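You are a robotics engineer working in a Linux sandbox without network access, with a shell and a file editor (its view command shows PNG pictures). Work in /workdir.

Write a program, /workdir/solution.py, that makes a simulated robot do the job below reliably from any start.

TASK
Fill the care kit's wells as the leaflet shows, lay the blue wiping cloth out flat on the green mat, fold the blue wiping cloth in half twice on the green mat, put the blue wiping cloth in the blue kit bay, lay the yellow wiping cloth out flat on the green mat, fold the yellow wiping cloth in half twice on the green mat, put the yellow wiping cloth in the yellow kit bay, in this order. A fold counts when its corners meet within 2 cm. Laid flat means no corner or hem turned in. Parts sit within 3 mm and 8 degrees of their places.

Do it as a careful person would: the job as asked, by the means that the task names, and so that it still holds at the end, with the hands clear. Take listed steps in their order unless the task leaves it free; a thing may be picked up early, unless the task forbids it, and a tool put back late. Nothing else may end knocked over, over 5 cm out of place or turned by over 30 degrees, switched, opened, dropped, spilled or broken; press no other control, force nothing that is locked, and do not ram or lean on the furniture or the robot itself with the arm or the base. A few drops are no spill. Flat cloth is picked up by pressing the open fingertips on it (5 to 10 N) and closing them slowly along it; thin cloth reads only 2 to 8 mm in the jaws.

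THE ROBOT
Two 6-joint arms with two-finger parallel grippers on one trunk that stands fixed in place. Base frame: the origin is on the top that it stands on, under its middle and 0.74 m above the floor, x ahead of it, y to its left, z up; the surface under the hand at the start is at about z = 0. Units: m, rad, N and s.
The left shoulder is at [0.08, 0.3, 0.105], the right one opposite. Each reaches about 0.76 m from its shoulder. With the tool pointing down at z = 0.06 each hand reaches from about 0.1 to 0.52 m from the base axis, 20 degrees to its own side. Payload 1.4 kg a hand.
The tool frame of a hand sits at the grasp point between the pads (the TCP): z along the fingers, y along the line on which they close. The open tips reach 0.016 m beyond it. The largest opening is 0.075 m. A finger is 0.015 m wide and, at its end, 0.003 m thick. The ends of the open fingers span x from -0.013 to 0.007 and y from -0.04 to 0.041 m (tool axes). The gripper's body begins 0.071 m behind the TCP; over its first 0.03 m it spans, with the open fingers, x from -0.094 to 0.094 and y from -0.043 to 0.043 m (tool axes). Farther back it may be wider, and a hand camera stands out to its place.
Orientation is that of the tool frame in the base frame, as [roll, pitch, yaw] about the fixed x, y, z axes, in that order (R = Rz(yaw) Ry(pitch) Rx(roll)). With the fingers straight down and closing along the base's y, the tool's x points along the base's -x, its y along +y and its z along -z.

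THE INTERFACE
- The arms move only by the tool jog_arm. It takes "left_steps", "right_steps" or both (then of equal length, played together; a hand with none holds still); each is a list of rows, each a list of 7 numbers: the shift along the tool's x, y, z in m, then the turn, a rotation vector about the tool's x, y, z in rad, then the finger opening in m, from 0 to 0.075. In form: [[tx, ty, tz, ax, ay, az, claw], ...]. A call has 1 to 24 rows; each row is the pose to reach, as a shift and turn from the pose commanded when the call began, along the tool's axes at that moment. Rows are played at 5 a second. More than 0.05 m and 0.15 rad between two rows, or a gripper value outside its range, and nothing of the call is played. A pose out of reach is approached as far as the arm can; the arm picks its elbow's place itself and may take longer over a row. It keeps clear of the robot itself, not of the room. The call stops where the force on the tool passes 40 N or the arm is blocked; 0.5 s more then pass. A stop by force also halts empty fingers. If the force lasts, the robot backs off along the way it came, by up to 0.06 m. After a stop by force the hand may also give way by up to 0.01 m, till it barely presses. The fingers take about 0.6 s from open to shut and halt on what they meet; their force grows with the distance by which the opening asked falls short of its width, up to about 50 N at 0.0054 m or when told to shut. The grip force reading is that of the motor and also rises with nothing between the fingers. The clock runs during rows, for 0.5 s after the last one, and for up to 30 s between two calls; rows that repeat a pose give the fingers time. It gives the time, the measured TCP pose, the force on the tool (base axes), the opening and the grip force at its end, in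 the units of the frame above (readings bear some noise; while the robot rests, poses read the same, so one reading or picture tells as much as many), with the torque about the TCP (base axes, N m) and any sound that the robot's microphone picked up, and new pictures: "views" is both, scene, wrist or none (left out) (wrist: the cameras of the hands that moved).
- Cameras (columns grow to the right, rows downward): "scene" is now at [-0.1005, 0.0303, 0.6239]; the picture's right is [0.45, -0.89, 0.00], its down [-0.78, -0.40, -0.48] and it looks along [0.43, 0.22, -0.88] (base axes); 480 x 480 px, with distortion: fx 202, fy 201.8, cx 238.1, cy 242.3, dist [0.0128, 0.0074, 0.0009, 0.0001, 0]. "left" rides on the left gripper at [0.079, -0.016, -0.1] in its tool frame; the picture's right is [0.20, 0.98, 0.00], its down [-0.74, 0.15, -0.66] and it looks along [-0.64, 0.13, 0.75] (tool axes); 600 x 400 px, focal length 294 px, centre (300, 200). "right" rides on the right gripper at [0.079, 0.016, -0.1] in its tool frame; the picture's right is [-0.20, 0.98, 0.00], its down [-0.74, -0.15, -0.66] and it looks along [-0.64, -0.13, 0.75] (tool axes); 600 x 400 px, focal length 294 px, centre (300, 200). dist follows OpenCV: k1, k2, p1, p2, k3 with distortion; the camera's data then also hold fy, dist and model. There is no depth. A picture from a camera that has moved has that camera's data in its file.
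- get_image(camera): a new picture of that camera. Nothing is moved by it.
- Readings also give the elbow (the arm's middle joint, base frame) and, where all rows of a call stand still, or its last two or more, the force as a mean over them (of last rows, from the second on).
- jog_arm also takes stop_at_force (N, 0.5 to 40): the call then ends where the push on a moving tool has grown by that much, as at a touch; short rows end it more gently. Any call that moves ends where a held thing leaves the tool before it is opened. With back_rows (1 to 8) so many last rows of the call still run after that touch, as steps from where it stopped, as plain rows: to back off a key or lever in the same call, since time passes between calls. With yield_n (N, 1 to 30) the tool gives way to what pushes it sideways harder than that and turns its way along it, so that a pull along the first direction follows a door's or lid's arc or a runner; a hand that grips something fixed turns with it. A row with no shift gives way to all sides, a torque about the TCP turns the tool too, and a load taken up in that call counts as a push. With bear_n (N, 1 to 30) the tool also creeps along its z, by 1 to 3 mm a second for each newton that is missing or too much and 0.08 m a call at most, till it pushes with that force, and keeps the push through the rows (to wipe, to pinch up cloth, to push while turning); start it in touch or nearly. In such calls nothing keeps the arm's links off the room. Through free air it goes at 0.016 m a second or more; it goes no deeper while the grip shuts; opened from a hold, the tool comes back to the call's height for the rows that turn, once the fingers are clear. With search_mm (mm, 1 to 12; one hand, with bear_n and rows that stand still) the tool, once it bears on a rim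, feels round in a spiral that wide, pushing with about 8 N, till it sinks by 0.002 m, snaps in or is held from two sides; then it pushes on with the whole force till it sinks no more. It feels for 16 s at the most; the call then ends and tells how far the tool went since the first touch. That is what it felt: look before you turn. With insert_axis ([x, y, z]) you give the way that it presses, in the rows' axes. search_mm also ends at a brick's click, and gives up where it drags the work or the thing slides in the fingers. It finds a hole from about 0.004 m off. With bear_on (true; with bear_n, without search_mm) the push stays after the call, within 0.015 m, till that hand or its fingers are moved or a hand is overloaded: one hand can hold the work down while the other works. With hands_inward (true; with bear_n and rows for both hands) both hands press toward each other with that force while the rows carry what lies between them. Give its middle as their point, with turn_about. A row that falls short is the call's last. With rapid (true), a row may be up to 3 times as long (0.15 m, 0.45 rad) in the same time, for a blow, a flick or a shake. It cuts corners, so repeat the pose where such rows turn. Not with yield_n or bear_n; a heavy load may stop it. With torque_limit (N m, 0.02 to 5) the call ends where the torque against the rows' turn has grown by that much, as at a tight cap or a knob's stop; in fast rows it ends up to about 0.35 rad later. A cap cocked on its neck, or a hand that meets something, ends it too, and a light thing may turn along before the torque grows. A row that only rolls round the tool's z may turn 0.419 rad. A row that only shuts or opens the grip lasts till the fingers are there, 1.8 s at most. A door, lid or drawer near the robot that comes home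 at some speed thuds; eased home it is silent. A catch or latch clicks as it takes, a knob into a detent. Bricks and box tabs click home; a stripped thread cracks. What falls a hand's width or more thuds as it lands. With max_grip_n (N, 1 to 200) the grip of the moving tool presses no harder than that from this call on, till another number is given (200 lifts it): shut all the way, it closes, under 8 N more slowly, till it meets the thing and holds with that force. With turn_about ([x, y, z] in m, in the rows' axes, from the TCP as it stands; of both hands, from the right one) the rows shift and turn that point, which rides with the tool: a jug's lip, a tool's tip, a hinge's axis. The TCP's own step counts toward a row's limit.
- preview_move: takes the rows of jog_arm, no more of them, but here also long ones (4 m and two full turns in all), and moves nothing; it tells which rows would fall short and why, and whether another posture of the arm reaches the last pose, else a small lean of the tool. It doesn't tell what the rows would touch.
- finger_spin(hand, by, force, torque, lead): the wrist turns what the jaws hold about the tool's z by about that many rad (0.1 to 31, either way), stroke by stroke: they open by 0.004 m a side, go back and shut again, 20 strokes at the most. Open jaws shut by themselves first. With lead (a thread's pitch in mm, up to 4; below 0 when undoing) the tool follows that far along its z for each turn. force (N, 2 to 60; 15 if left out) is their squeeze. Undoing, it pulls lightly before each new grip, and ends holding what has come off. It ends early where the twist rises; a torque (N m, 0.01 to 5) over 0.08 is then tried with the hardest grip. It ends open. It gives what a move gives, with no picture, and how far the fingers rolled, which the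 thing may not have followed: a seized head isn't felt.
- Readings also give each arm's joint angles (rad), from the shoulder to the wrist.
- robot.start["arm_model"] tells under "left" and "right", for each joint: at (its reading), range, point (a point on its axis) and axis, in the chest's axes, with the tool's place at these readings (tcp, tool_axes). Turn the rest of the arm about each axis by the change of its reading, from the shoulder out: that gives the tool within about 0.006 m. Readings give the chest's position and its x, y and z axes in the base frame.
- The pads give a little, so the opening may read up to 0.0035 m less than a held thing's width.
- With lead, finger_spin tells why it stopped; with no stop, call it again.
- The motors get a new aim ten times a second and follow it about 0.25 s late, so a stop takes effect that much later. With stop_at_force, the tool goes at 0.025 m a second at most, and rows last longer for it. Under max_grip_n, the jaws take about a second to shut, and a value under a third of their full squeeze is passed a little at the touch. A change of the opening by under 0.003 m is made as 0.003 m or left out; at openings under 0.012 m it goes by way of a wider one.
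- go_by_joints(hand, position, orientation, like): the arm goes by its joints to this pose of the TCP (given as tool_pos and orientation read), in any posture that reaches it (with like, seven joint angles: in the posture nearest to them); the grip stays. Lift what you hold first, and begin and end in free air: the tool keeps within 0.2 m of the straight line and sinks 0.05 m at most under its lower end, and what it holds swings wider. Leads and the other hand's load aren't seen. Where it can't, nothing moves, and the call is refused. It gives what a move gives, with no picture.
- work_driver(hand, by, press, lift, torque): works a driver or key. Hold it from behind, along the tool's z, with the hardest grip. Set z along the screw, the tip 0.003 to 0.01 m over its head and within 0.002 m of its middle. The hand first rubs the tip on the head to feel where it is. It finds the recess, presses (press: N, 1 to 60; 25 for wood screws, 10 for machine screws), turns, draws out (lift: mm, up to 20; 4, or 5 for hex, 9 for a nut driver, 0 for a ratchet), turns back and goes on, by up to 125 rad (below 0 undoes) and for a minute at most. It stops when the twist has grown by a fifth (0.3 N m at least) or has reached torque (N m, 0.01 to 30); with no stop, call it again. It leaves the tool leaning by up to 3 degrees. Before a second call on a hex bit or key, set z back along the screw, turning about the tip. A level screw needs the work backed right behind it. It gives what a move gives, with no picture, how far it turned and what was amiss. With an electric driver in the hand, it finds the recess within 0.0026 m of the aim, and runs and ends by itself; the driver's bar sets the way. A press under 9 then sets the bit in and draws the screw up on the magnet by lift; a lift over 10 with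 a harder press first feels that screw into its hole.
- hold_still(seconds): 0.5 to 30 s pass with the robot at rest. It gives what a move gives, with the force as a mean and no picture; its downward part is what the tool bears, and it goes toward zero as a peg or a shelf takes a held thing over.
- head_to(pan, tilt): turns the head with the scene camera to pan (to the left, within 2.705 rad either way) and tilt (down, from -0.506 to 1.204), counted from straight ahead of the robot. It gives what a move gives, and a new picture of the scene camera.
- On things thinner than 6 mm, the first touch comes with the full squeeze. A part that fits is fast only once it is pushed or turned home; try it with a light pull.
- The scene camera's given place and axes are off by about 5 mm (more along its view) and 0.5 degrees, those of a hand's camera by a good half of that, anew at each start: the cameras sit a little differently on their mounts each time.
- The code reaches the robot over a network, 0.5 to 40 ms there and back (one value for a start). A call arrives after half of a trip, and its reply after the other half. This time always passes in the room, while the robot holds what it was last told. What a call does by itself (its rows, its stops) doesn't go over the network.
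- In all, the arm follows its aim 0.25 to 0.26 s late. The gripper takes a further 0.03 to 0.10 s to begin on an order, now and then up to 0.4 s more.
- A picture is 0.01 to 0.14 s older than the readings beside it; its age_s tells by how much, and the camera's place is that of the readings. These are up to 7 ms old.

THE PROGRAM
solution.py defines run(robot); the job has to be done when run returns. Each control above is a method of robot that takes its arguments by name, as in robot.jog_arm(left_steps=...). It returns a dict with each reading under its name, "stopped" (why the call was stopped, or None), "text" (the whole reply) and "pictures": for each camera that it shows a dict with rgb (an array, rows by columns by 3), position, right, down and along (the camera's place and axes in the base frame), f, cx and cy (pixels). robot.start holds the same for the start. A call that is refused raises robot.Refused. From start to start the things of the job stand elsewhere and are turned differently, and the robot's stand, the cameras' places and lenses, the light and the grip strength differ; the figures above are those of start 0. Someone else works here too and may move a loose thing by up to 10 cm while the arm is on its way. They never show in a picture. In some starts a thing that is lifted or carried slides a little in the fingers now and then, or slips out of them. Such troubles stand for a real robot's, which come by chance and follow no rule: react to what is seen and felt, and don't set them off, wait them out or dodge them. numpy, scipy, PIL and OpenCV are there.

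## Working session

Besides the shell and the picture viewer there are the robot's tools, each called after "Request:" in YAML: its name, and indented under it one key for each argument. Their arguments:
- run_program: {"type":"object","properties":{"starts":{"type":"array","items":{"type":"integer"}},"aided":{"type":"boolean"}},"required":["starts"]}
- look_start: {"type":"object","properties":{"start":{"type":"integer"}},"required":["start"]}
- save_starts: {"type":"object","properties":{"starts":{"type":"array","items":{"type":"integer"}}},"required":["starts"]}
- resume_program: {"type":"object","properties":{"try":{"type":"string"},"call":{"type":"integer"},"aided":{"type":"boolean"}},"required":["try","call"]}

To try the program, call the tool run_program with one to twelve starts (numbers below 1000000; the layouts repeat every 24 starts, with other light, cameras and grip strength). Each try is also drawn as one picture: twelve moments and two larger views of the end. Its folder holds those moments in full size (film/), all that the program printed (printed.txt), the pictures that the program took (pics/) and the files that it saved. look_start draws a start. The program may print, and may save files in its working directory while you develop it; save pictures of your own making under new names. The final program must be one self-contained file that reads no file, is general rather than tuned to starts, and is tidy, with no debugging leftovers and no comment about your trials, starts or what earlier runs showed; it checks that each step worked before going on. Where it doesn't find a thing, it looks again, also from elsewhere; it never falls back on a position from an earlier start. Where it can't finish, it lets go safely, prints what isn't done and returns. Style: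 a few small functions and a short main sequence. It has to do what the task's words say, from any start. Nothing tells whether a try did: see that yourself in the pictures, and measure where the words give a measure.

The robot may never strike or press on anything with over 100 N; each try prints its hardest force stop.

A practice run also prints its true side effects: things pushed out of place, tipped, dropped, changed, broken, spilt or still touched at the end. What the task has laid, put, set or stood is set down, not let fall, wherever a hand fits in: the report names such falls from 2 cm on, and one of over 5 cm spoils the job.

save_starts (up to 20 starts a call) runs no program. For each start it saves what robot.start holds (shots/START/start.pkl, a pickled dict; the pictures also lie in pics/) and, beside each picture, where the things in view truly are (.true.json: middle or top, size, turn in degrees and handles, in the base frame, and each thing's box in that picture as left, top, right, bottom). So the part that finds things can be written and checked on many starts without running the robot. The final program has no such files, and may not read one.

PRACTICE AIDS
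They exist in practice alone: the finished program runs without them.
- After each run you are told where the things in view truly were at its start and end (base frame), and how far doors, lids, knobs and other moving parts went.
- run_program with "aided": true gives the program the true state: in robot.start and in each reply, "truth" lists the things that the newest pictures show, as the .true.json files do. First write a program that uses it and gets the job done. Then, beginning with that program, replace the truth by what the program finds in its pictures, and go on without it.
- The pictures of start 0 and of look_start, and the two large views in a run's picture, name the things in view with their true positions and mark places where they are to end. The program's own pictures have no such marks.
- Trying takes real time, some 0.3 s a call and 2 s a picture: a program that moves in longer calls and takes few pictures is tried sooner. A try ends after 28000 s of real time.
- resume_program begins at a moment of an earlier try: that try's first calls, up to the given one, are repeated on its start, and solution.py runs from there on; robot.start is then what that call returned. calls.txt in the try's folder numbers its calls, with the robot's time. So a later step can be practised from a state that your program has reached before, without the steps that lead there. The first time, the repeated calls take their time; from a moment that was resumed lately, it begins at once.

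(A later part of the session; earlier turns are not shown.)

```bash
cd /workdir; sed -n 1,420p src/cloth.py
```

```text
# ---------------------------------------------------------------- seeing the cloths

SIDE, CELL = 0.295, 0.002
TABLE = np.stack(np.meshgrid(np.arange(-0.1, 0.7, CELL), np.arange(-0.5, 0.8, CELL), [0.004]), -1)[:, :, 0]
Corner = namedtuple("Corner", "index point inward merit")


def rest_pose(arm):
    swing = 0.55 * np.sign(arm.base[1])
    return hand_pose(arm.base + 0.3 * ahead(swing) + 0.2 * UP, swing, 0.4)


def overlook(rig, centre):
    """The table's colours as a hand sees them from above, with open and with shut jaws so that they hide less."""
    arm, other = rig.arms if centre[1] > 0 else rig.arms[::-1]
    swings = np.sign(arm.axes[0, 2]) * heading(centre - arm.base) + np.linspace(-0.6, 0.6, 13)
    postures = np.array(list(itertools.product(swings, np.linspace(-0.6, 0.45, 8), np.linspace(0.7, 1.7, 6), [1.45],
                                               np.linspace(1.0, 2.15, 6), [-1.9, -1.5, -1.1, 1.1, 1.5, 1.9])))
    cameras = arm.true_pose(postures) @ arm.mount
    local = apply(np.linalg.inv(cameras), centre + 0.26 * ahead(np.pi / 4 + np.arange(4) * np.pi / 2))
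    crowding = (np.abs(local[..., :2] / local[..., 2:].clip(0.01) + [0, 0.14]) / [1.0, 0.53]).max((1, 2))
    cost = (3 * crowding.clip(0.97) + norm(cameras[:, :3, 3] - centre - 0.38 * UP)
            + 0.02 * np.abs(postures - arm.goal).max(1))
    rig.swing({arm: arm.true_pose(postures[cost.argmin()]), other: rest_pose(other)}, {arm: 0})
    shut = rig.snap(arm)
    rig.set_grip(arm, [OPEN])
    view = rig.look(arm)
    covered = [ndimage.binary_dilation(each.labels == HIDDEN, iterations=4) for each in (view, shut)]
    view.labels = np.select([~covered[0], ~covered[1]], [view.labels, shut.labels], HIDDEN)
    return view.label_at(view.project(TABLE))


def cloth_outline(rig, labels, colour):
    """The outline of the largest patch of that colour outside the tray, counter-clockwise and evenly spaced."""
    mask = (labels == colour) & (floor_height(rig, TABLE) <= MAT_TOP)
    mask = ndimage.binary_opening(ndimage.binary_closing(mask, iterations=2), np.ones((2, 2)))
    contours = cv2.findContours(mask.astype(np.uint8), cv2.RETR_EXTERNAL, cv2.CHAIN_APPROX_NONE)[0]
    contour = max(contours, key=cv2.contourArea, default=None)
    if contour is None or cv2.contourArea(contour) * CELL ** 2 < 0.06 * SIDE ** 2:
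        return None
    points = ndimage.gaussian_filter1d(TABLE[contour[::-1, 0, 1], contour[::-1, 0, 0]], 1, axis=0, mode="wrap")
    run = np.cumsum(norm(points - np.roll(points, 1, 0)))
    return np.transpose([np.interp(np.arange(0, run[-1], CELL), run, values, period=run[-1]) for values in points.T])


def area_of(outline):
    return cv2.contourArea(outline[:, :2].astype(np.float32))


def middle_of(outline):
    return (outline.min(0) + outline.max(0)) / 2


def likely_places(rig, colour, guess):
    """Where to seek the cloth: at `guess`, then where the head sees it, then all over the table."""
    if guess is not None:
        yield guess
    rig.swing({arm: rest_pose(arm) for arm in rig.arms})
    view = rig.look()
    if (rough := cloth_outline(rig, view.label_at(view.project(TABLE)), colour)) is not None:
        yield middle_of(rough)
    yield from apply(rig.mat, [(0, 0, 0), (0, -0.3, 0), (-0.17, -0.3, 0), (0, -0.55, 0)])


def sight_cloth(rig, colour, guess=None):
    """The cloth's outline from above; what one view hides of it is taken from the next."""
    for centre in likely_places(rig, colour, guess):
        labels = HIDDEN
        for aside in ((0, 0, 0), (-0.05, 0.04, 0), (0.05, -0.04, 0), (0.04, 0.06, 0)):
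            labels = np.where(labels == HIDDEN, overlook(rig, centre + aside), labels)
            if (outline := cloth_outline(rig, labels, colour)) is None:
                break
            if norm(middle_of(outline) - centre) > 0.13:
                labels = HIDDEN
            elif KDTree(TABLE[labels == HIDDEN]).query(outline)[0].min() > 0.006:
                break
            centre = middle_of(outline)
        if outline is not None:
            return outline
    raise Trouble("it is not to be seen")


def corners_of(outline):
    """The outline's sharp points; they lie on the hem. Their merit is highest where they look like true corners."""
    def wedge(count):
        before, after = (unit(np.roll(outline, way * count, 0) - np.roll(outline, way * 2, 0)) for way in (1, -1))
        return (heading(before) - heading(after)) % (2 * np.pi), unit(before + after)

    (near, _), (angle, inward), (far, _) = wedge(6), wedge(12), wedge(24)
    sharpness = near + angle
    peaks = (sharpness == ndimage.minimum_filter1d(sharpness, 17, mode="wrap")) & (angle < 2.5)
    merit = 1 - (np.abs(near - 1.65) + np.abs(angle - 1.6) + 0.5 * np.abs(far - 1.57).clip(max=0.6)) / 1.5
    return [Corner(index, outline[index], inward[index], merit[index]) for index in np.flatnonzero(peaks)]


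def rectangle_of(outline):
    """The corners of the four-sided shape whose sides follow the outline, and how far the outline strays from it."""
    box = np.c_[cv2.boxPoints(cv2.minAreaRect(outline[:, :2].astype(np.float32))), outline[:4, 2]]
    for _ in range(2):
        sides = np.linspace(box, np.roll(box, -1, 0), 60, axis=1)
        side, spot = np.divmod(norm(outline[:, None] - sides.reshape(-1, 3)).argmin(1), 60)
        groups = [outline[(side == index) & (spot > 3) & (spot < 56), :2] for index in range(4)]
        if min(map(len, groups)) < 10:
            return box, np.inf
        lines = np.array([cv2.fitLine(group.astype(np.float32), cv2.DIST_L1, 0, 1e-4, 1e-3).ravel() for group in groups])
        lines = np.cross(np.c_[lines[:, :2], np.zeros(4)], np.c_[lines[:, 2:], np.ones(4)])
        crossings = np.cross(np.roll(lines, 1, 0), lines)
        box[:, :2] = crossings[:, :2] / crossings[:, 2:]
    apart = norm(outline[:, None] - np.linspace(box, np.roll(box, -1, 0), 100).reshape(-1, 3))
    return box, max(apart.min(0).max(), apart.min(1).max())


def flaws_of(outline, box):
    """Where a corner or a hem falls short of the rectangle `box`, as (point, inward direction, shortfall)."""
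    rim = np.linspace(box, np.roll(box, -1, 0), 50, endpoint=False, axis=1).reshape(-1, 3)
    inward = unit(np.cross(UP, np.roll(rim, -4, 0) - np.roll(rim, 4, 0)))
    short = ((outline[KDTree(outline).query(rim)[1]] - rim) * inward).sum(1)
    worst = (short == ndimage.maximum_filter1d(short, 17, mode="wrap")) & (short > 0.0065)
    return list(zip(rim[worst], inward[worst], short[worst]))


def hem_depths(view, colour, point, along, inward):
    """How far inside this point the cloth begins, and how far its top layer does, whose hem casts a thin shadow."""
    depths, runs = np.arange(-0.03, 0.045, 0.0005), np.arange(0, 0.036, 0.001)[:, None, None]
    slants = np.linspace(-0.3, 0.3, 21)[:, None, None, None]
    pixels = view.project(point + runs * along + (depths[:, None] + slants * runs) * inward)
    cloth = view.label_at(pixels) == colour
    rises = ndimage.correlate1d(view.light_at(pixels), [0.3, 0, 0, 0, -1, 0, 0, 0, 1, 0, 0, 0, -0.3])
    strength = np.percentile(rises * ndimage.minimum_filter1d(cloth, 17), 30, axis=1).max(0)
    rim = depths[(cloth[10, :15].mean(0) > 0.5).argmax()]
    return rim, depths[strength.argmax()] if strength.max() > 0.025 else rim


# ---------------------------------------------------------------- handling the cloths

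CORNER_DEPTH, PINCH_GAP, PINCH_FORCE, CANT, SPRING_BACK = 0.026, 0.007, 7, 0.7, 0.005
# A cloth is laid out a little askew on the mat, which brings its far right corner nearer to the right arm.
LAID_OUT = level(0.005, -0.006, -0.1)
# The hands are this far apart when they hold a hem taut, which they first do at this place (x, y, z, cant).
HEM_SPAN, ALOFT = 0.252, (0.08, -0.045, 0.33, 0)
SQUARE = SIDE / 2 * np.array([(-1, 1, 0), (-1, -1, 0), (1, -1, 0), (1, 1, 0)])
# The first fold's top layer unrolls beyond the hands, and runs ahead of the lower one in the second fold.
TOP_LEAD = np.array([(-0.006, -0.002, 0), (-0.001, -0.004, 0)])
# A folded cloth that is drawn by its corner turns about a point this far behind the fingers.
DRAWBAR = 0.1
# Drawing it also pulls its top layer back from both hems by about this much.
LOST_ON_THE_WAY = 0.004
# How far from its corners the half-folded cloth's edge is taken for the second fold.
FLAP_FROM_CORNER = 0.053
Pinch = namedtuple("Pinch", "pose point inward depth step cost")


def pinches_at(rig, arm, point, inward, depth=CORNER_DEPTH, step=0.0):
    """The ways, one for each side that the camera can be on, to pinch the cloth's edge at this point.

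    The inner fingertip is `depth` inside the edge, and `step` higher than the outer one."""
    tip = point + inward * (depth - PINCH_GAP) / 2
    tip[2] = floor_height(rig, tip)
    turns, tilts = np.radians(np.mgrid[-40:41:5, -20:35:3].reshape(2, -1))
    stowed = {part: well_pose(rig, part) for part in PARTS}
    width = depth + 3 * PINCH_GAP
    swept = TIP + np.mgrid[-0.008:0.009:0.008, -width / 2:width / 2:0.003, 0:1].reshape(3, -1).T
    ways = []
    for side in (-1, 1):
        poses = hand_pose(tip, heading(inward) + side * np.pi / 2 + turns, tilts, side * step / (depth + PINCH_GAP))
        points = apply(poses, np.vstack([hand_points(width), swept]))
        fits = np.minimum(arm.room(poses), arm.room(raised(poses, 0.02))) > 0.06
        fits &= (points[..., 2] - floor_height(rig, points)).min(1) > -0.008
        fits &= clearance(poses, hand_points(OPEN), stowed) > 0.01
        cost = np.where(fits, 2 * turns ** 2 + 0.7 * tilts ** 2, np.inf)
        if fits.any():
            pose = poses[cost.argmin()]
            ways.append(Pinch(pose, point, ahead(heading(inward) + turns[cost.argmin()]), depth, step, cost.min()))
    return ways


def best_pinch(rig, arm, point, inward, facing=(0, 0, 0), **shape):
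    """The handiest pinch at this point, with the camera `facing` that way if it can."""
    ways = pinches_at(rig, arm, point, inward, **shape)
    if not ways:
        raise Trouble(f"the {arm.side} hand has no room to pinch it at {point.round(2)}")
    return min(ways, key=lambda way: way.cost + 9 * way.pose[:3, 0] @ facing)


def arms_apart(rig, ways):
    """The least distance between the two hands and forearms on these ways; an arm that has none stays where it is."""
    clouds = []
    for arm in rig.arms:
        poses = arm.leaned(np.array(ways.get(arm, [arm.aim])))
        links = arm.chain(arm.solve(poses))
        knots = [*(apply(links[joint], arm.points[joint]) for joint in (2, 3, 4)), apply(poses, (-0.044, 0, -0.09))]
        bones = np.linspace(knots[:-1], knots[1:], 8)[..., None, :] + 0.04 * np.vstack([np.eye(3), -np.eye(3)])
        clouds.append(np.hstack([apply(poses, hand_points(OPEN)[::5]), *np.concatenate(bones)]))
    return norm(clouds[0][:, :, None] - clouds[1][:, None]).min()


def glide(rig, ways, **options):
    """Like `move`, with the fingers leaning wherever the reach demands it."""
    rig.move({arm: arm.leaned(np.array(poses), 0.055) for arm, poses in ways.items()}, room=0.03, **options)


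def come_down(rig, poses, widths):
    rig.swing({arm: arm.leaned(raised(pose, 0.08)) for arm, pose in poses.items()}, widths)
    if rig.right in poses:
        rig.look(rig.right)
    glide(rig, {arm: [raised(pose, 0.012)] for arm, pose in poses.items()}, speed=0.12)
    glide(rig, {arm: [pose] for arm, pose in poses.items()}, speed=0.04)


def ease_off(rig, arms, height):
    """Lifts pressing fingertips straight up from where friction has kept them, so that nothing is dragged."""
    def path(arm):
        shifts = (tip_of(arm.pose) - tip_of(arm.aim)) * [1, 1, 0] + np.outer(np.linspace(0, height, 4), UP)
        return np.vstack([arm.command, arm.solve(arm.leaned(frame(shifts) @ arm.aim))])

    for _ in range(2):
        with contextlib.suppress(Trouble):
            return rig.follow({arm: path(arm) for arm in arms}, 0.1)


def holds_cloth(arm, least=0.0003):
    return arm.grip == 0 and arm.width > least


def check_held(arms):
    for arm in arms:
        if not holds_cloth(arm):
            raise Trouble(f"the {arm.side} hand holds no cloth")


def scrape(rig, paths, widths, force):
    """Takes the pressing jaws through these widths while the arms go through these joint paths."""
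    grips = dict.fromkeys(paths, widths)
    for _ in range(3):
        try:
            return rig.play(paths, grips, trimmed=True)
        except Trouble:  # The robot stops if the rising cloth touches the pads and leaves them again.
            grips = {arm: widths.clip(max=arm.width) for arm in paths}
            with contextlib.suppress(Trouble):
                rig.press(paths, force)


def scrape_one_finger(rig, way, widths, steps, force):
    """Presses the left hand's inner finger down and keeps it in place, while the outer one comes or goes.

    At each of the jaws' `widths`, the inner fingertip is higher than the outer one by one of the `steps`."""
    arm, middle, span, lead = rig.left, tip_of(way.pose), way.depth + PINCH_GAP, 0
    tips = middle + np.outer(span - widths, way.inward / 2) + np.outer(np.abs(steps), UP / 2)
    cants = np.outer(steps / widths.clip(0.016) - way.step / span, np.cross(way.inward, UP))
    poses = frame(tips, cants) @ frame(-middle) @ way.pose
    come_down(rig, {arm: poses[0]}, {arm: widths[0]})
    rig.press([arm], force)
    for stage in np.array_split(np.arange(1, len(widths)), (len(widths) - 1) // 3):
        scrape(rig, {arm: arm.solve(poses[stage]) + lead}, widths[stage], force)
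        pose = poses[stage[-1]]
        lead += 0.7 * (arm.solve(raised(pose, (tip_of(arm.pose) - tip_of(pose))[2])) - arm.q)


def nip(rig, pinches):
    """Presses the open fingertips down astride the edge, shuts them slowly and lifts them a little."""
    span = max(way.depth for way in pinches.values()) + PINCH_GAP
    widths = np.r_[np.arange(span, 0.0119, -0.004), 0, 0]
    if any(way.step for way in pinches.values()):
        way = pinches[rig.left]
        scrape_one_finger(rig, way, widths, way.step, PINCH_FORCE * (0.3 * way.inward - UP))
    else:
        come_down(rig, {arm: way.pose for arm, way in pinches.items()}, dict.fromkeys(pinches, span))
        rig.press(pinches, -PINCH_FORCE * UP)
        scrape(rig, {arm: [arm.goal] * len(widths) for arm in pinches}, widths, -PINCH_FORCE * UP)
    ease_off(rig, pinches, 0.012)


def pinch(rig, pinches):
    """Takes the cloth's edge. A hand that comes up empty tries again, turned aside and a little deeper."""
    nip(rig, pinches)
    for (arm, way), (turn, deeper) in itertools.product(pinches.items(), ((-0.55, 0.004), (0.55, 0.006))):
        if not holds_cloth(arm, 0.001):
            release(rig, [arm])
            inward = ahead(heading(way.inward) + turn)
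            ways = pinches_at(rig, arm, way.point + 0.012 * (way.inward - inward), inward, way.depth + deeper, way.step)
            free = (each for each in ways if each.pose[:, 0] @ way.pose[:, 0] > 0
                    and arms_apart(rig, {arm: [each.pose, raised(each.pose, 0.08)]}) > 0.035)
            nip(rig, {arm: next(free, way._replace(depth=way.depth + 2 * deeper))})
    check_held(pinches)


def release(rig, arms):
    """Opens the jaws and draws them off the cloth along the fingers."""
    glide(rig, {arm: [arm.aim] for arm in arms}, grips=dict.fromkeys(arms, 0.014), rest=1)
    glide(rig, {arm: [arm.aim @ frame(-0.014 * UP)] for arm in arms}, speed=0.06)
    glide(rig, {arm: [arm.aim @ frame(-0.03 * UP), raised(arm.aim @ frame(-0.04 * UP), 0.04)] for arm in arms},
          grips=dict.fromkeys(arms, 0.04), speed=0.1)


def smooth(rig, point, inward, start=0.04):
    """Pins the cloth with one finger, while the other one brushes out from `start` inside its edge and pats that down."""
    widths, steps = np.r_[np.linspace(0.012, start + 0.006, 13), [start + 0.006] * 3], np.r_[[-0.002] * 13, 0, 0.002, 0.002]
    way = best_pinch(rig, rig.left, point, inward, depth=start + 0.012)
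    scrape_one_finger(rig, way, widths, steps, -4 * UP)
    ease_off(rig, [rig.left], 0.06)


def drag(rig, point, shift):
    """Slides the top layer along under the shut fingertips."""
    arm = rig.left
    pose = arm.leaned(hand_pose(np.r_[point[:2], MAT_TOP], heading(point - arm.base), 0), 0.1)
    come_down(rig, {arm: pose}, {arm: 0})
    rig.press([arm], -3 * UP)
    goal = tip_of(arm.pose) + shift + SPRING_BACK * unit(shift)
    for _ in range(3):
        glide(rig, {arm: [frame((goal - tip_of(arm.pose)) * [1, 1, 0]) @ arm.aim]}, speed=0.03, trimmed=True)
    ease_off(rig, [arm], 0.06)


def slide_out(rig, point, inward, behind):
    """Pins the lower layers at this point of their edge, while the other finger brings up the top one, which lies `behind`."""
    way = best_pinch(rig, rig.left, point + (behind + 0.009) * inward, -inward, depth=behind + 0.005)
    scrape_one_finger(rig, way, np.linspace(way.depth + PINCH_GAP, 0.012, 7), -0.002, -4 * UP)
    ease_off(rig, [rig.left], 0.06)


def yaw_of(arm, pose):
    """Where the hand's camera faces, counted on past a half turn as far as the wrist is wound."""
    swing = heading(tip_of(pose) - arm.base)
    return swing + wrap(heading(pose[:, 1]) - np.pi / 2 - swing)


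def yaws_abreast(rig, left, right):
    """The yaws of the hands at these poses, once the line between them has been turned to run from right to left."""
    turn = wrap(np.pi / 2 - heading(tip_of(left) - tip_of(right)))
    return turn + np.array([yaw_of(rig.left, left), yaw_of(rig.right, right)])


def abreast(rig, poses, span, *places):
    """The ways on which the hands, from these poses, carry the cloth `span` wide through the places (x, y, z, cant)."""
    yaws = np.radians(np.where(yaws_abreast(rig, *poses) > 0, (32, 135), (-70, -35)))
    places, cants = np.hsplit(np.array(places), [3])
    places[:, 1] -= max(abs(span - HEM_SPAN) - 0.022, 0)  # What hangs beyond the hands is kept off the tray.
    return {arm: rig.mat @ LAID_OUT @ hand_pose(places + (0, side * span / 2, 0), yaw, 0, np.sign(yaw) * cants[:, 0])
            for arm, side, yaw in zip(rig.arms, (1, -1), yaws)}


def room_for_both(rig, left, right):
    """Whether the hands keep clear of each other as they pinch at these poses and lift the cloth."""
    aloft = abreast(rig, (left, right), max(norm(tip_of(left) - tip_of(right)), 0.2), ALOFT)
    return arms_apart(rig, {arm: [pose, raised(pose, 0.12), *between(raised(pose, 0.12), aloft[arm][0])]
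                            for arm, pose in zip(rig.arms, (left, right))}) > 0.05


def choose_pair(rig, outline, luck):
    """Pinches for both hands, best at the two ends of a hem that was not laid down last; None if there are none."""
    corners = corners_of(outline)
    ways = [[(corner, way) for corner in corners for way in pinches_at(rig, arm, corner.point, corner.inward)]
            for arm in rig.arms]
    merits = {corner.index: corner.merit + luck.normal(0, 0.15) for corner in corners}
    pairs = []
    for (first, left), (second, right) in itertools.product(*ways):
        line, yaws = first.point - second.point, yaws_abreast(rig, left.pose, right.pose)
        around = CELL * abs(wrap(first.index - second.index, len(outline)))
        hem = abs(norm(line) - SIDE) < 0.035 and around < 1.15 * norm(line)
        diagonal = norm(line) > SIDE + 0.035 and min(first.merit, second.merit) > 0.5
        again = norm(apply(rig.mat @ LAID_OUT, SQUARE[:2]) - [first.point, second.point]).max() < 0.05
        merit = (merits[first.index] + merits[second.index] + 1.2 * hem - 1.5 * diagonal - again
                 + 4 * min(norm(line), 0.26) + 0.3 * unit(line)[1]
                 - left.cost - right.cost - np.sum(0.2 * (yaws < 0) + 0.5 * (np.abs(yaws) > np.pi)))
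        if norm(line) > 0.15 and unit(line)[1] > -0.3 + 0.6 * (line[0] > 0):
            pairs.append((merit, left, right))
    for _, left, right in sorted(pairs, key=lambda pair: -pair[0]):
        if room_for_both(rig, left.pose, right.pose):
            return dict(zip(rig.arms, (left, right)))
    return None


def lay_by_two(rig, pinches):
    """Lifts the cloth by two points, draws it taut between them and trails it back over the mat."""
    pinch(rig, pinches)
    poses = [arm.aim for arm in rig.arms]

    def hold(span, *places, **options):
        glide(rig, abreast(rig, poses, span, *places), **options)
        check_held(pinches)
        return norm(tip_of(rig.left.pose) - tip_of(rig.right.pose))

    glide(rig, {arm: [raised(arm.aim, 0.12)] for arm in rig.arms})
    for span in np.arange(max(norm(tip_of(poses[0]) - tip_of(poses[1])) - 0.01, 0.2), 1.5 * SIDE, 0.012):
        taut = hold(span, ALOFT)
        if span - taut > 0.006:
            break
    hold(taut, (0.237, 0, 0.32, 0), rest=2)
    hold(min(taut - 0.003, 0.35), (-0.05, 0, 0.04, 0.7 * CANT), (-0.137, 0, 0.01, CANT), speed=0.13)
    release(rig, rig.arms)


def trail(rig, arm):
    """Lets the cloth hang from one hand, so that its folds fall open, and trails it over the mat."""
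    places = np.array([(0.11, -0.4, 0.44), (0.11, -0.4, 0.37), (0.03, -0.04, 0.07), (0.02, 0, 0.011)])
    places[:, 1] += 0.13 if arm is rig.left else -0.06
    glide(rig, {arm: [raised(arm.aim, max(0, 0.16 - arm.aim[2, 3])), *rig.mat @ hand_pose(places, 0.3)]}, speed=0.2)
    release(rig, [arm])


def lay_by_one(rig, outline, luck):
    ways = [(corner.merit - way.cost + luck.normal(0, 0.15), arm, way) for corner in corners_of(outline)
            for arm in rig.arms for way in pinches_at(rig, arm, corner.point, corner.inward)]
    if not ways:
        raise Trouble("no edge of it is within reach")
    _, arm, way = max(ways, key=lambda each: each[0])
    rig.swing({other: rest_pose(other) for other in rig.arms if other is not arm})
    pinch(rig, {arm: way})
    trail(rig, arm)


def set_down(rig):
    """Lays whatever cloth a hand still holds aloft on the mat, lets go of it and lifts both hands clear."""
    carrier = next((arm for arm in rig.arms if holds_cloth(arm) and tip_of(arm.pose)[2] > 0.04), None)
    for arm in sorted(rig.arms, key=lambda arm: arm is carrier):
        with contextlib.suppress(Trouble):
            trail(rig, arm) if arm is carrier else release(rig, [arm])
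```

```bash
cd /workdir; sed -n 421,820p src/cloth.py
```

```text
        with contextlib.suppress(Trouble):
            rise(rig, arm)
            if carrier:
                rig.swing({arm: rest_pose(arm)})


def sides_of(box):
    return norm(box - np.roll(box, -1, 0))


def box_of(rig, outline):
    """The corners of the outline's rectangle, as near left, near right, far right, far left."""
    box = rectangle_of(outline)[0]
    return box[np.argsort((heading(box - box.mean(0)) - heading(rig.mat[:, 1])) % (2 * np.pi))]


def well_placed(rig, box):
    """Whether the open cloth lies on the mat, clear of the tray, and where both hands can fold it."""
    return (np.abs(apply(np.linalg.inv(rig.mat), box)).max() < MAT_HALF + 0.002
            and apply(np.linalg.inv(rig.tray), box)[:, 1].max() < TRAY_BOX[2] - 0.028
            and norm(box[2] - rig.right.base) < 0.605 and norm(box[0] - rig.left.base) > 0.145)


def smooth_out(rig, colour, outline, tolerance):
    """Smooths the corners and hems of a cloth that lies open in its place. Gives its outline and whether it is flat."""
    for rounds in range(3):
        box, stray = box_of(rig, outline), rectangle_of(outline)[1]
        if stray > 0.036 or np.abs(sides_of(box) - SIDE).max() > 0.025 or not well_placed(rig, box):
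            break
        flaws = flaws_of(outline, box)
        shortfall = max(stray, SIDE - 0.003 - sides_of(box).min(), 2 * (SIDE - np.sqrt(area_of(outline))))
        if (rounds or not flaws) and shortfall < tolerance:
            return outline, True
        if rounds == 2 or not flaws:
            break
        for point, inward, short in flaws:
            smooth(rig, point, inward, np.clip(2 * short + 0.014, 0.04, 0.064))
        outline = sight_cloth(rig, colour, box.mean(0))
    return outline, False


def part_corners(rig, colour, outline):
    """If the cloth lies folded to a triangle, slides the upper corner off the lower one. Gives the outline."""
    ends = outline[list(divmod(norm(outline[:, None] - outline).argmax(), len(outline)))]
    areas = norm(np.cross(outline - ends[0], outline - ends[1])) / 2
    if norm(ends[0] - ends[1]) < 1.2 * SIDE or not 0.4 * SIDE ** 2 < area_of(outline) < 1.3 * areas.max():
        return outline
    apex = outline[areas.argmax()]
    inward = unit(ends.mean(0) - apex)
    drag(rig, apex + 0.035 * inward, 0.04 * inward)
    return sight_cloth(rig, colour, middle_of(outline))


def lay_out(rig, colour, outline, luck, one_handed):
    """Takes the cloth up and lays it on the mat, more open than before if all goes well."""
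    outline = part_corners(rig, colour, outline)
    if not one_handed and (pair := choose_pair(rig, outline, luck)):
        lay_by_two(rig, pair)
    else:
        lay_by_one(rig, outline, luck)


def sight_folded(rig, colour, expected):
    """The corners of the folded cloth, which has to have the shape of the rectangle `expected`."""
    outline = sight_cloth(rig, colour, expected.mean(0))
    box = box_of(rig, outline)
    if rectangle_of(outline)[1] > 0.025 or np.abs(sides_of(box) - sides_of(expected)).max() > 0.025:
        raise Trouble("the fold has not come out square")
    return box


def hems_at(box, index):
    """The directions in which the two sides leave this corner."""
    return unit(box[[index - 1, index - 3]] - box[index])


def sight_corner(rig, colour, box, index):
    """Takes a close look at one corner of the folded cloth; gives the corner of all layers together, and the top one's."""
    corner, ways = box[index], hems_at(box, index)
    view = rig.look_from(rig.left, corner + 0.03 * ways.sum(0) + 0.24 * UP, corner)
    depths = [hem_depths(view, colour, corner + 0.018 * along, along, inward) for inward, along in (ways, ways[::-1])]
    return corner + np.transpose(depths) @ ways


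def even_up(rig, colour, box, index, lower, offset=0):
    """Smooths one corner of the upper half and slides it to `offset` from the lower one, which was last seen at `lower`.

    Gives where the lower one is now."""
    ways = hems_at(box, index)
    for attempt in range(4):
        rim, top = sight_corner(rig, colour, box, index)
        lower = rim + np.clip(ways @ (lower - rim), 0, np.where(ways @ (top - rim) > 0.002, 0.004, 1)) @ ways
        miss = lower + offset - top
        if attempt == 0:
            smooth(rig, top, unit(ways.sum(0)))
        elif norm(miss) < 0.004 + 0.003 * attempt:
            return lower
        elif attempt < 3:
            drag(rig, top + 0.025 * ways.sum(0), miss)
    raise Trouble("its corners would not meet")


def close_corners(rig, colour, box, lowest):
    """Smooths the top of the twice-folded cloth until its corners meet the lowest one, with enough to spare for the way."""
    ways = hems_at(box, 2)
    smooth(rig, box[2] + FLAP_FROM_CORNER * ways[0], ways[1])
    rim, top = sight_corner(rig, colour, box, 2)
    for attempt in range(3):
        behind = ways @ (top - rim)
        if attempt and behind.max() > 0.009:
            along, inward = ways[behind.argsort()]
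            top = top - behind.max() * inward
            slide_out(rig, top + 0.02 * along, inward, behind.max())
        smooth(rig, top, unit(ways.sum(0)))
        rim, top = sight_corner(rig, colour, box, 2)
        if norm([rim - top, rim - lowest, top + LOST_ON_THE_WAY * ways.sum(0) - lowest]).max() < 0.013 + 0.002 * attempt:
            return
    raise Trouble("its corners would not meet")


def check_near_corners(rig, colour, box):
    """Checks that the twice-folded cloth's near corners meet as well, and that no pleat casts a shadow beside them."""
    rim, top = sight_corner(rig, colour, box, 1)
    view = rig.look(rig.left)
    pixels = view.project(box[1] + np.mgrid[0.024:0.085:0.001, 0.024:0.085:0.001].T @ hems_at(box, 1))
    cloth = ndimage.minimum_filter(view.label_at(pixels) == colour, 9)
    shading = ndimage.gaussian_gradient_magnitude(view.light_at(pixels), 1.2)
    if norm(top - rim) > 0.022 or np.percentile(shading * cloth, 99) > 0.045:
        raise Trouble("the second fold has a pleat in it")


def arch(first, last, profile, yaw, turn=0.0, cant=CANT):
    """Hand poses between two points, from a profile of shares of the way and heights. The hand rolls over on the way."""
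    shares, heights = np.transpose(profile)
    return hand_pose(first + np.outer(shares, last - first) + np.outer(heights, UP), yaw + turn * shares, 0, -cant * shares)


def corner_tip(outline, corner, inward):
    depths = (outline - corner) @ inward
    return outline[depths < depths.min() + 0.003].mean(0) - inward * (depths.min() + 0.003) / 2


def raise_flap(rig, point, inward):
    """Pinches the hem up at this point and leaves it standing, so that a finger can get under it later."""
    arm = rig.left
    pinch(rig, {arm: best_pinch(rig, arm, point, inward, depth=0.03, step=0.0006)})
    rig.set_grip(arm, [0.016, 0.016])
    glide(rig, {arm: [raised(arm.aim, 0.05)]}, speed=0.08)


def fold_across(rig, outline, box):
    """Brings the near corners on to the far ones, a hand on each."""
    inward = unit(box.mean(0) - box)
    pinches = {arm: best_pinch(rig, arm, corner_tip(outline, corner, way), way, (0, 1, 0))
               for arm, corner, way in zip(rig.arms, box, inward)}
    pinch(rig, pinches)
    yaws = np.array([yaw_of(arm, way.pose) for arm, way in pinches.items()])
    turns = wrap(heading(inward[[3, 2]]) - np.pi / 2 - [0.2, 0] - yaws)

    def carry(inset, *profile, **options):
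        ends = box + np.sqrt(2) * inset * inward
        glide(rig, {arm: arch(ends[index], ends[3 - index] + TOP_LEAD[index], profile, yaws[index], turns[index], (0.7, 0.4)[index])
                    for index, arm in enumerate(rig.arms)}, **options)
        check_held(rig.arms)

    carry(0.008, (0.05, 0.025), (0.3, 0.08), (0.5, 0.09), speed=0.1, rest=1)
    taut = norm(tip_of(rig.left.pose) - tip_of(rig.right.pose))
    carry((SIDE - taut) / 2 + 0.002, (0.6, 0.065), (0.85, 0.022), (1, 0.008), speed=0.06, rest=4)
    release(rig, rig.arms)


def fold_along(rig, box, left, right):
    """Brings the left edge on to the right one, so that the lower half's corners `left` and `right` meet."""
    arm, (_, down_left), (down_right, _) = rig.left, hems_at(box, 3), hems_at(box, 2)
    first = box[3] + ((left - box[3]) @ down_left + FLAP_FROM_CORNER) * down_left
    last = right + FLAP_FROM_CORNER * down_right
    inward = unit(last - first)
    pinch(rig, {arm: best_pinch(rig, arm, first, inward, (1, 0, 0), depth=0.034, step=0.0012)})
    profile = (0.05, 0.025), (0.25, 0.044), (0.5, 0.05), (0.7, 0.04), (0.87, 0.028), (1, 0.012)
    way = arch(first + 0.032 * inward, last - 0.021 * inward, profile, yaw_of(arm, arm.aim), cant=0.95)
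    glide(rig, {arm: way}, speed=0.08, rest=3)
    check_held([arm])
    release(rig, [arm])


def fold_twice(rig, colour, outline):
    """Folds the flat cloth away from the robot and then to the right; gives the corners of the square that is left."""
    flat = box_of(rig, outline)
    right, left = outline[KDTree(outline).query(flat[2:])[1]]
    inward, along = hems_at(flat, 3)
    left = left + 0.005 * along  # The flap takes up this much of the hem.
    raise_flap(rig, flat[3] + (FLAP_FROM_CORNER + 0.006) * along, inward)
    fold_across(rig, outline, flat)
    half = sight_folded(rig, colour, (flat + flat[[3, 2, 2, 3]]) / 2)
    left = even_up(rig, colour, half, 3, left, offset=0.006 * inward - 0.002 * along)
    right = even_up(rig, colour, half, 2, right)
    half = sight_folded(rig, colour, half)
    fold_along(rig, half, left, right)
    quarter = sight_folded(rig, colour, (half + half[[1, 1, 2, 2]]) / 2)
    close_corners(rig, colour, quarter, right)
    check_near_corners(rig, colour, quarter)
    return sight_folded(rig, colour, quarter)


def check_in_bay(rig, colour):
    """Checks that none of the cloth shows on the bay's rim or beyond it."""
    bay = rig.tray @ level(BAY_X[colour], 0)
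    rise(rig, rig.left)
    view = rig.look_from(rig.left, apply(bay, (0, -0.03, 0.32)), bay[:3, 3])
    rim = box_outline(*(BAY_HALF + 0.004) * np.array([-1, 1, -1, 1]), 30)[0] + TRAY_TOP * UP
    if (view.label_at(view.project(apply(bay, rim))) == colour).mean() > 0.2:
        raise Trouble("it lies across the rim of its bay")


def put_in_bay(rig, colour, box):
    """Draws the folded cloth over the tray's rim by the corner where its folds meet, steering it like a trailer."""
    arm, inward = rig.left, unit(box[2] - box[0])
    find_tray_again(rig)
    pinch(rig, {arm: best_pinch(rig, arm, box[0] + 0.002 * inward, inward, (1, 0, 0), step=0.002)})
    ends = np.array([tip_of(arm.aim), apply(rig.tray, (BAY_X[colour] - 0.056, 0.062, TRAY_FLOOR + 0.012))])
    ways = np.array([-inward, rig.tray[:3, :3] @ ahead(2.255)])
    axle, shares = CubicHermiteSpline((0, 1), ends - DRAWBAR * ways, 0.45 * ways), np.linspace(0.04, 1, 25)
    ways, lifts = unit(axle(shares, 1)), np.interp(shares, (0, 0.3, 0.85, 1), (0, 0.04, 0.035, 0))
    glide(rig, {arm: hand_pose(axle(shares) + DRAWBAR * ways + np.outer(lifts, UP), heading(ways) - np.pi / 2)},
          speed=0.08, rest=2)
    check_held([arm])
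    release(rig, [arm])
    check_in_bay(rig, colour)


def stow_cloth(rig, colour):
    """Lays the cloth out until it is flat, folds it and puts it in its bay; begins again where a step has gone wrong."""
    luck, guess = np.random.default_rng(colour), None
    for rounds in range(1, 60):
        try:
            outline, guess = sight_cloth(rig, colour, guess), rig.mat[:3, 3]
            outline, flat = smooth_out(rig, colour, outline, min(0.009 + 0.0002 * rounds, 0.014))
            if flat:
                return put_in_bay(rig, colour, fold_twice(rig, colour, outline))
            lay_out(rig, colour, outline, luck, rounds % 7 == 0 and area_of(outline) < 0.55 * SIDE ** 2)
        except Trouble as trouble:
            print(f"Laying the cloth out again: {trouble}.")
            set_down(rig)
    raise Trouble("it would not lie flat and stay folded")
```

```bash
cd /workdir; sed -n 821,1300p src/cloth.py; cat src/main.py
```

```text
# ---------------------------------------------------------------- the job

def run(robot):
    rig = Rig(robot)
    steps = [(f"putting the {part.name} in its well", fill_well, part) for part in PARTS]
    steps += [(f"laying out, folding and stowing the {name} cloth", stow_cloth, colour)
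              for name, colour in (("blue", BLUE), ("yellow", YELLOW))]
    try:
        find_mat_and_tray(rig)
        while steps:
            _, step, thing = steps[0]
            step(rig, thing)
            del steps[0]
    except Trouble as trouble:
        print(f"Stopped at {steps[0][0]}: {trouble}.")
        print("Not done:", "; ".join(name for name, _, _ in steps))
        set_down(rig)
    with contextlib.suppress(Trouble):
        rig.swing({arm: rest_pose(arm) for arm in rig.arms})
```

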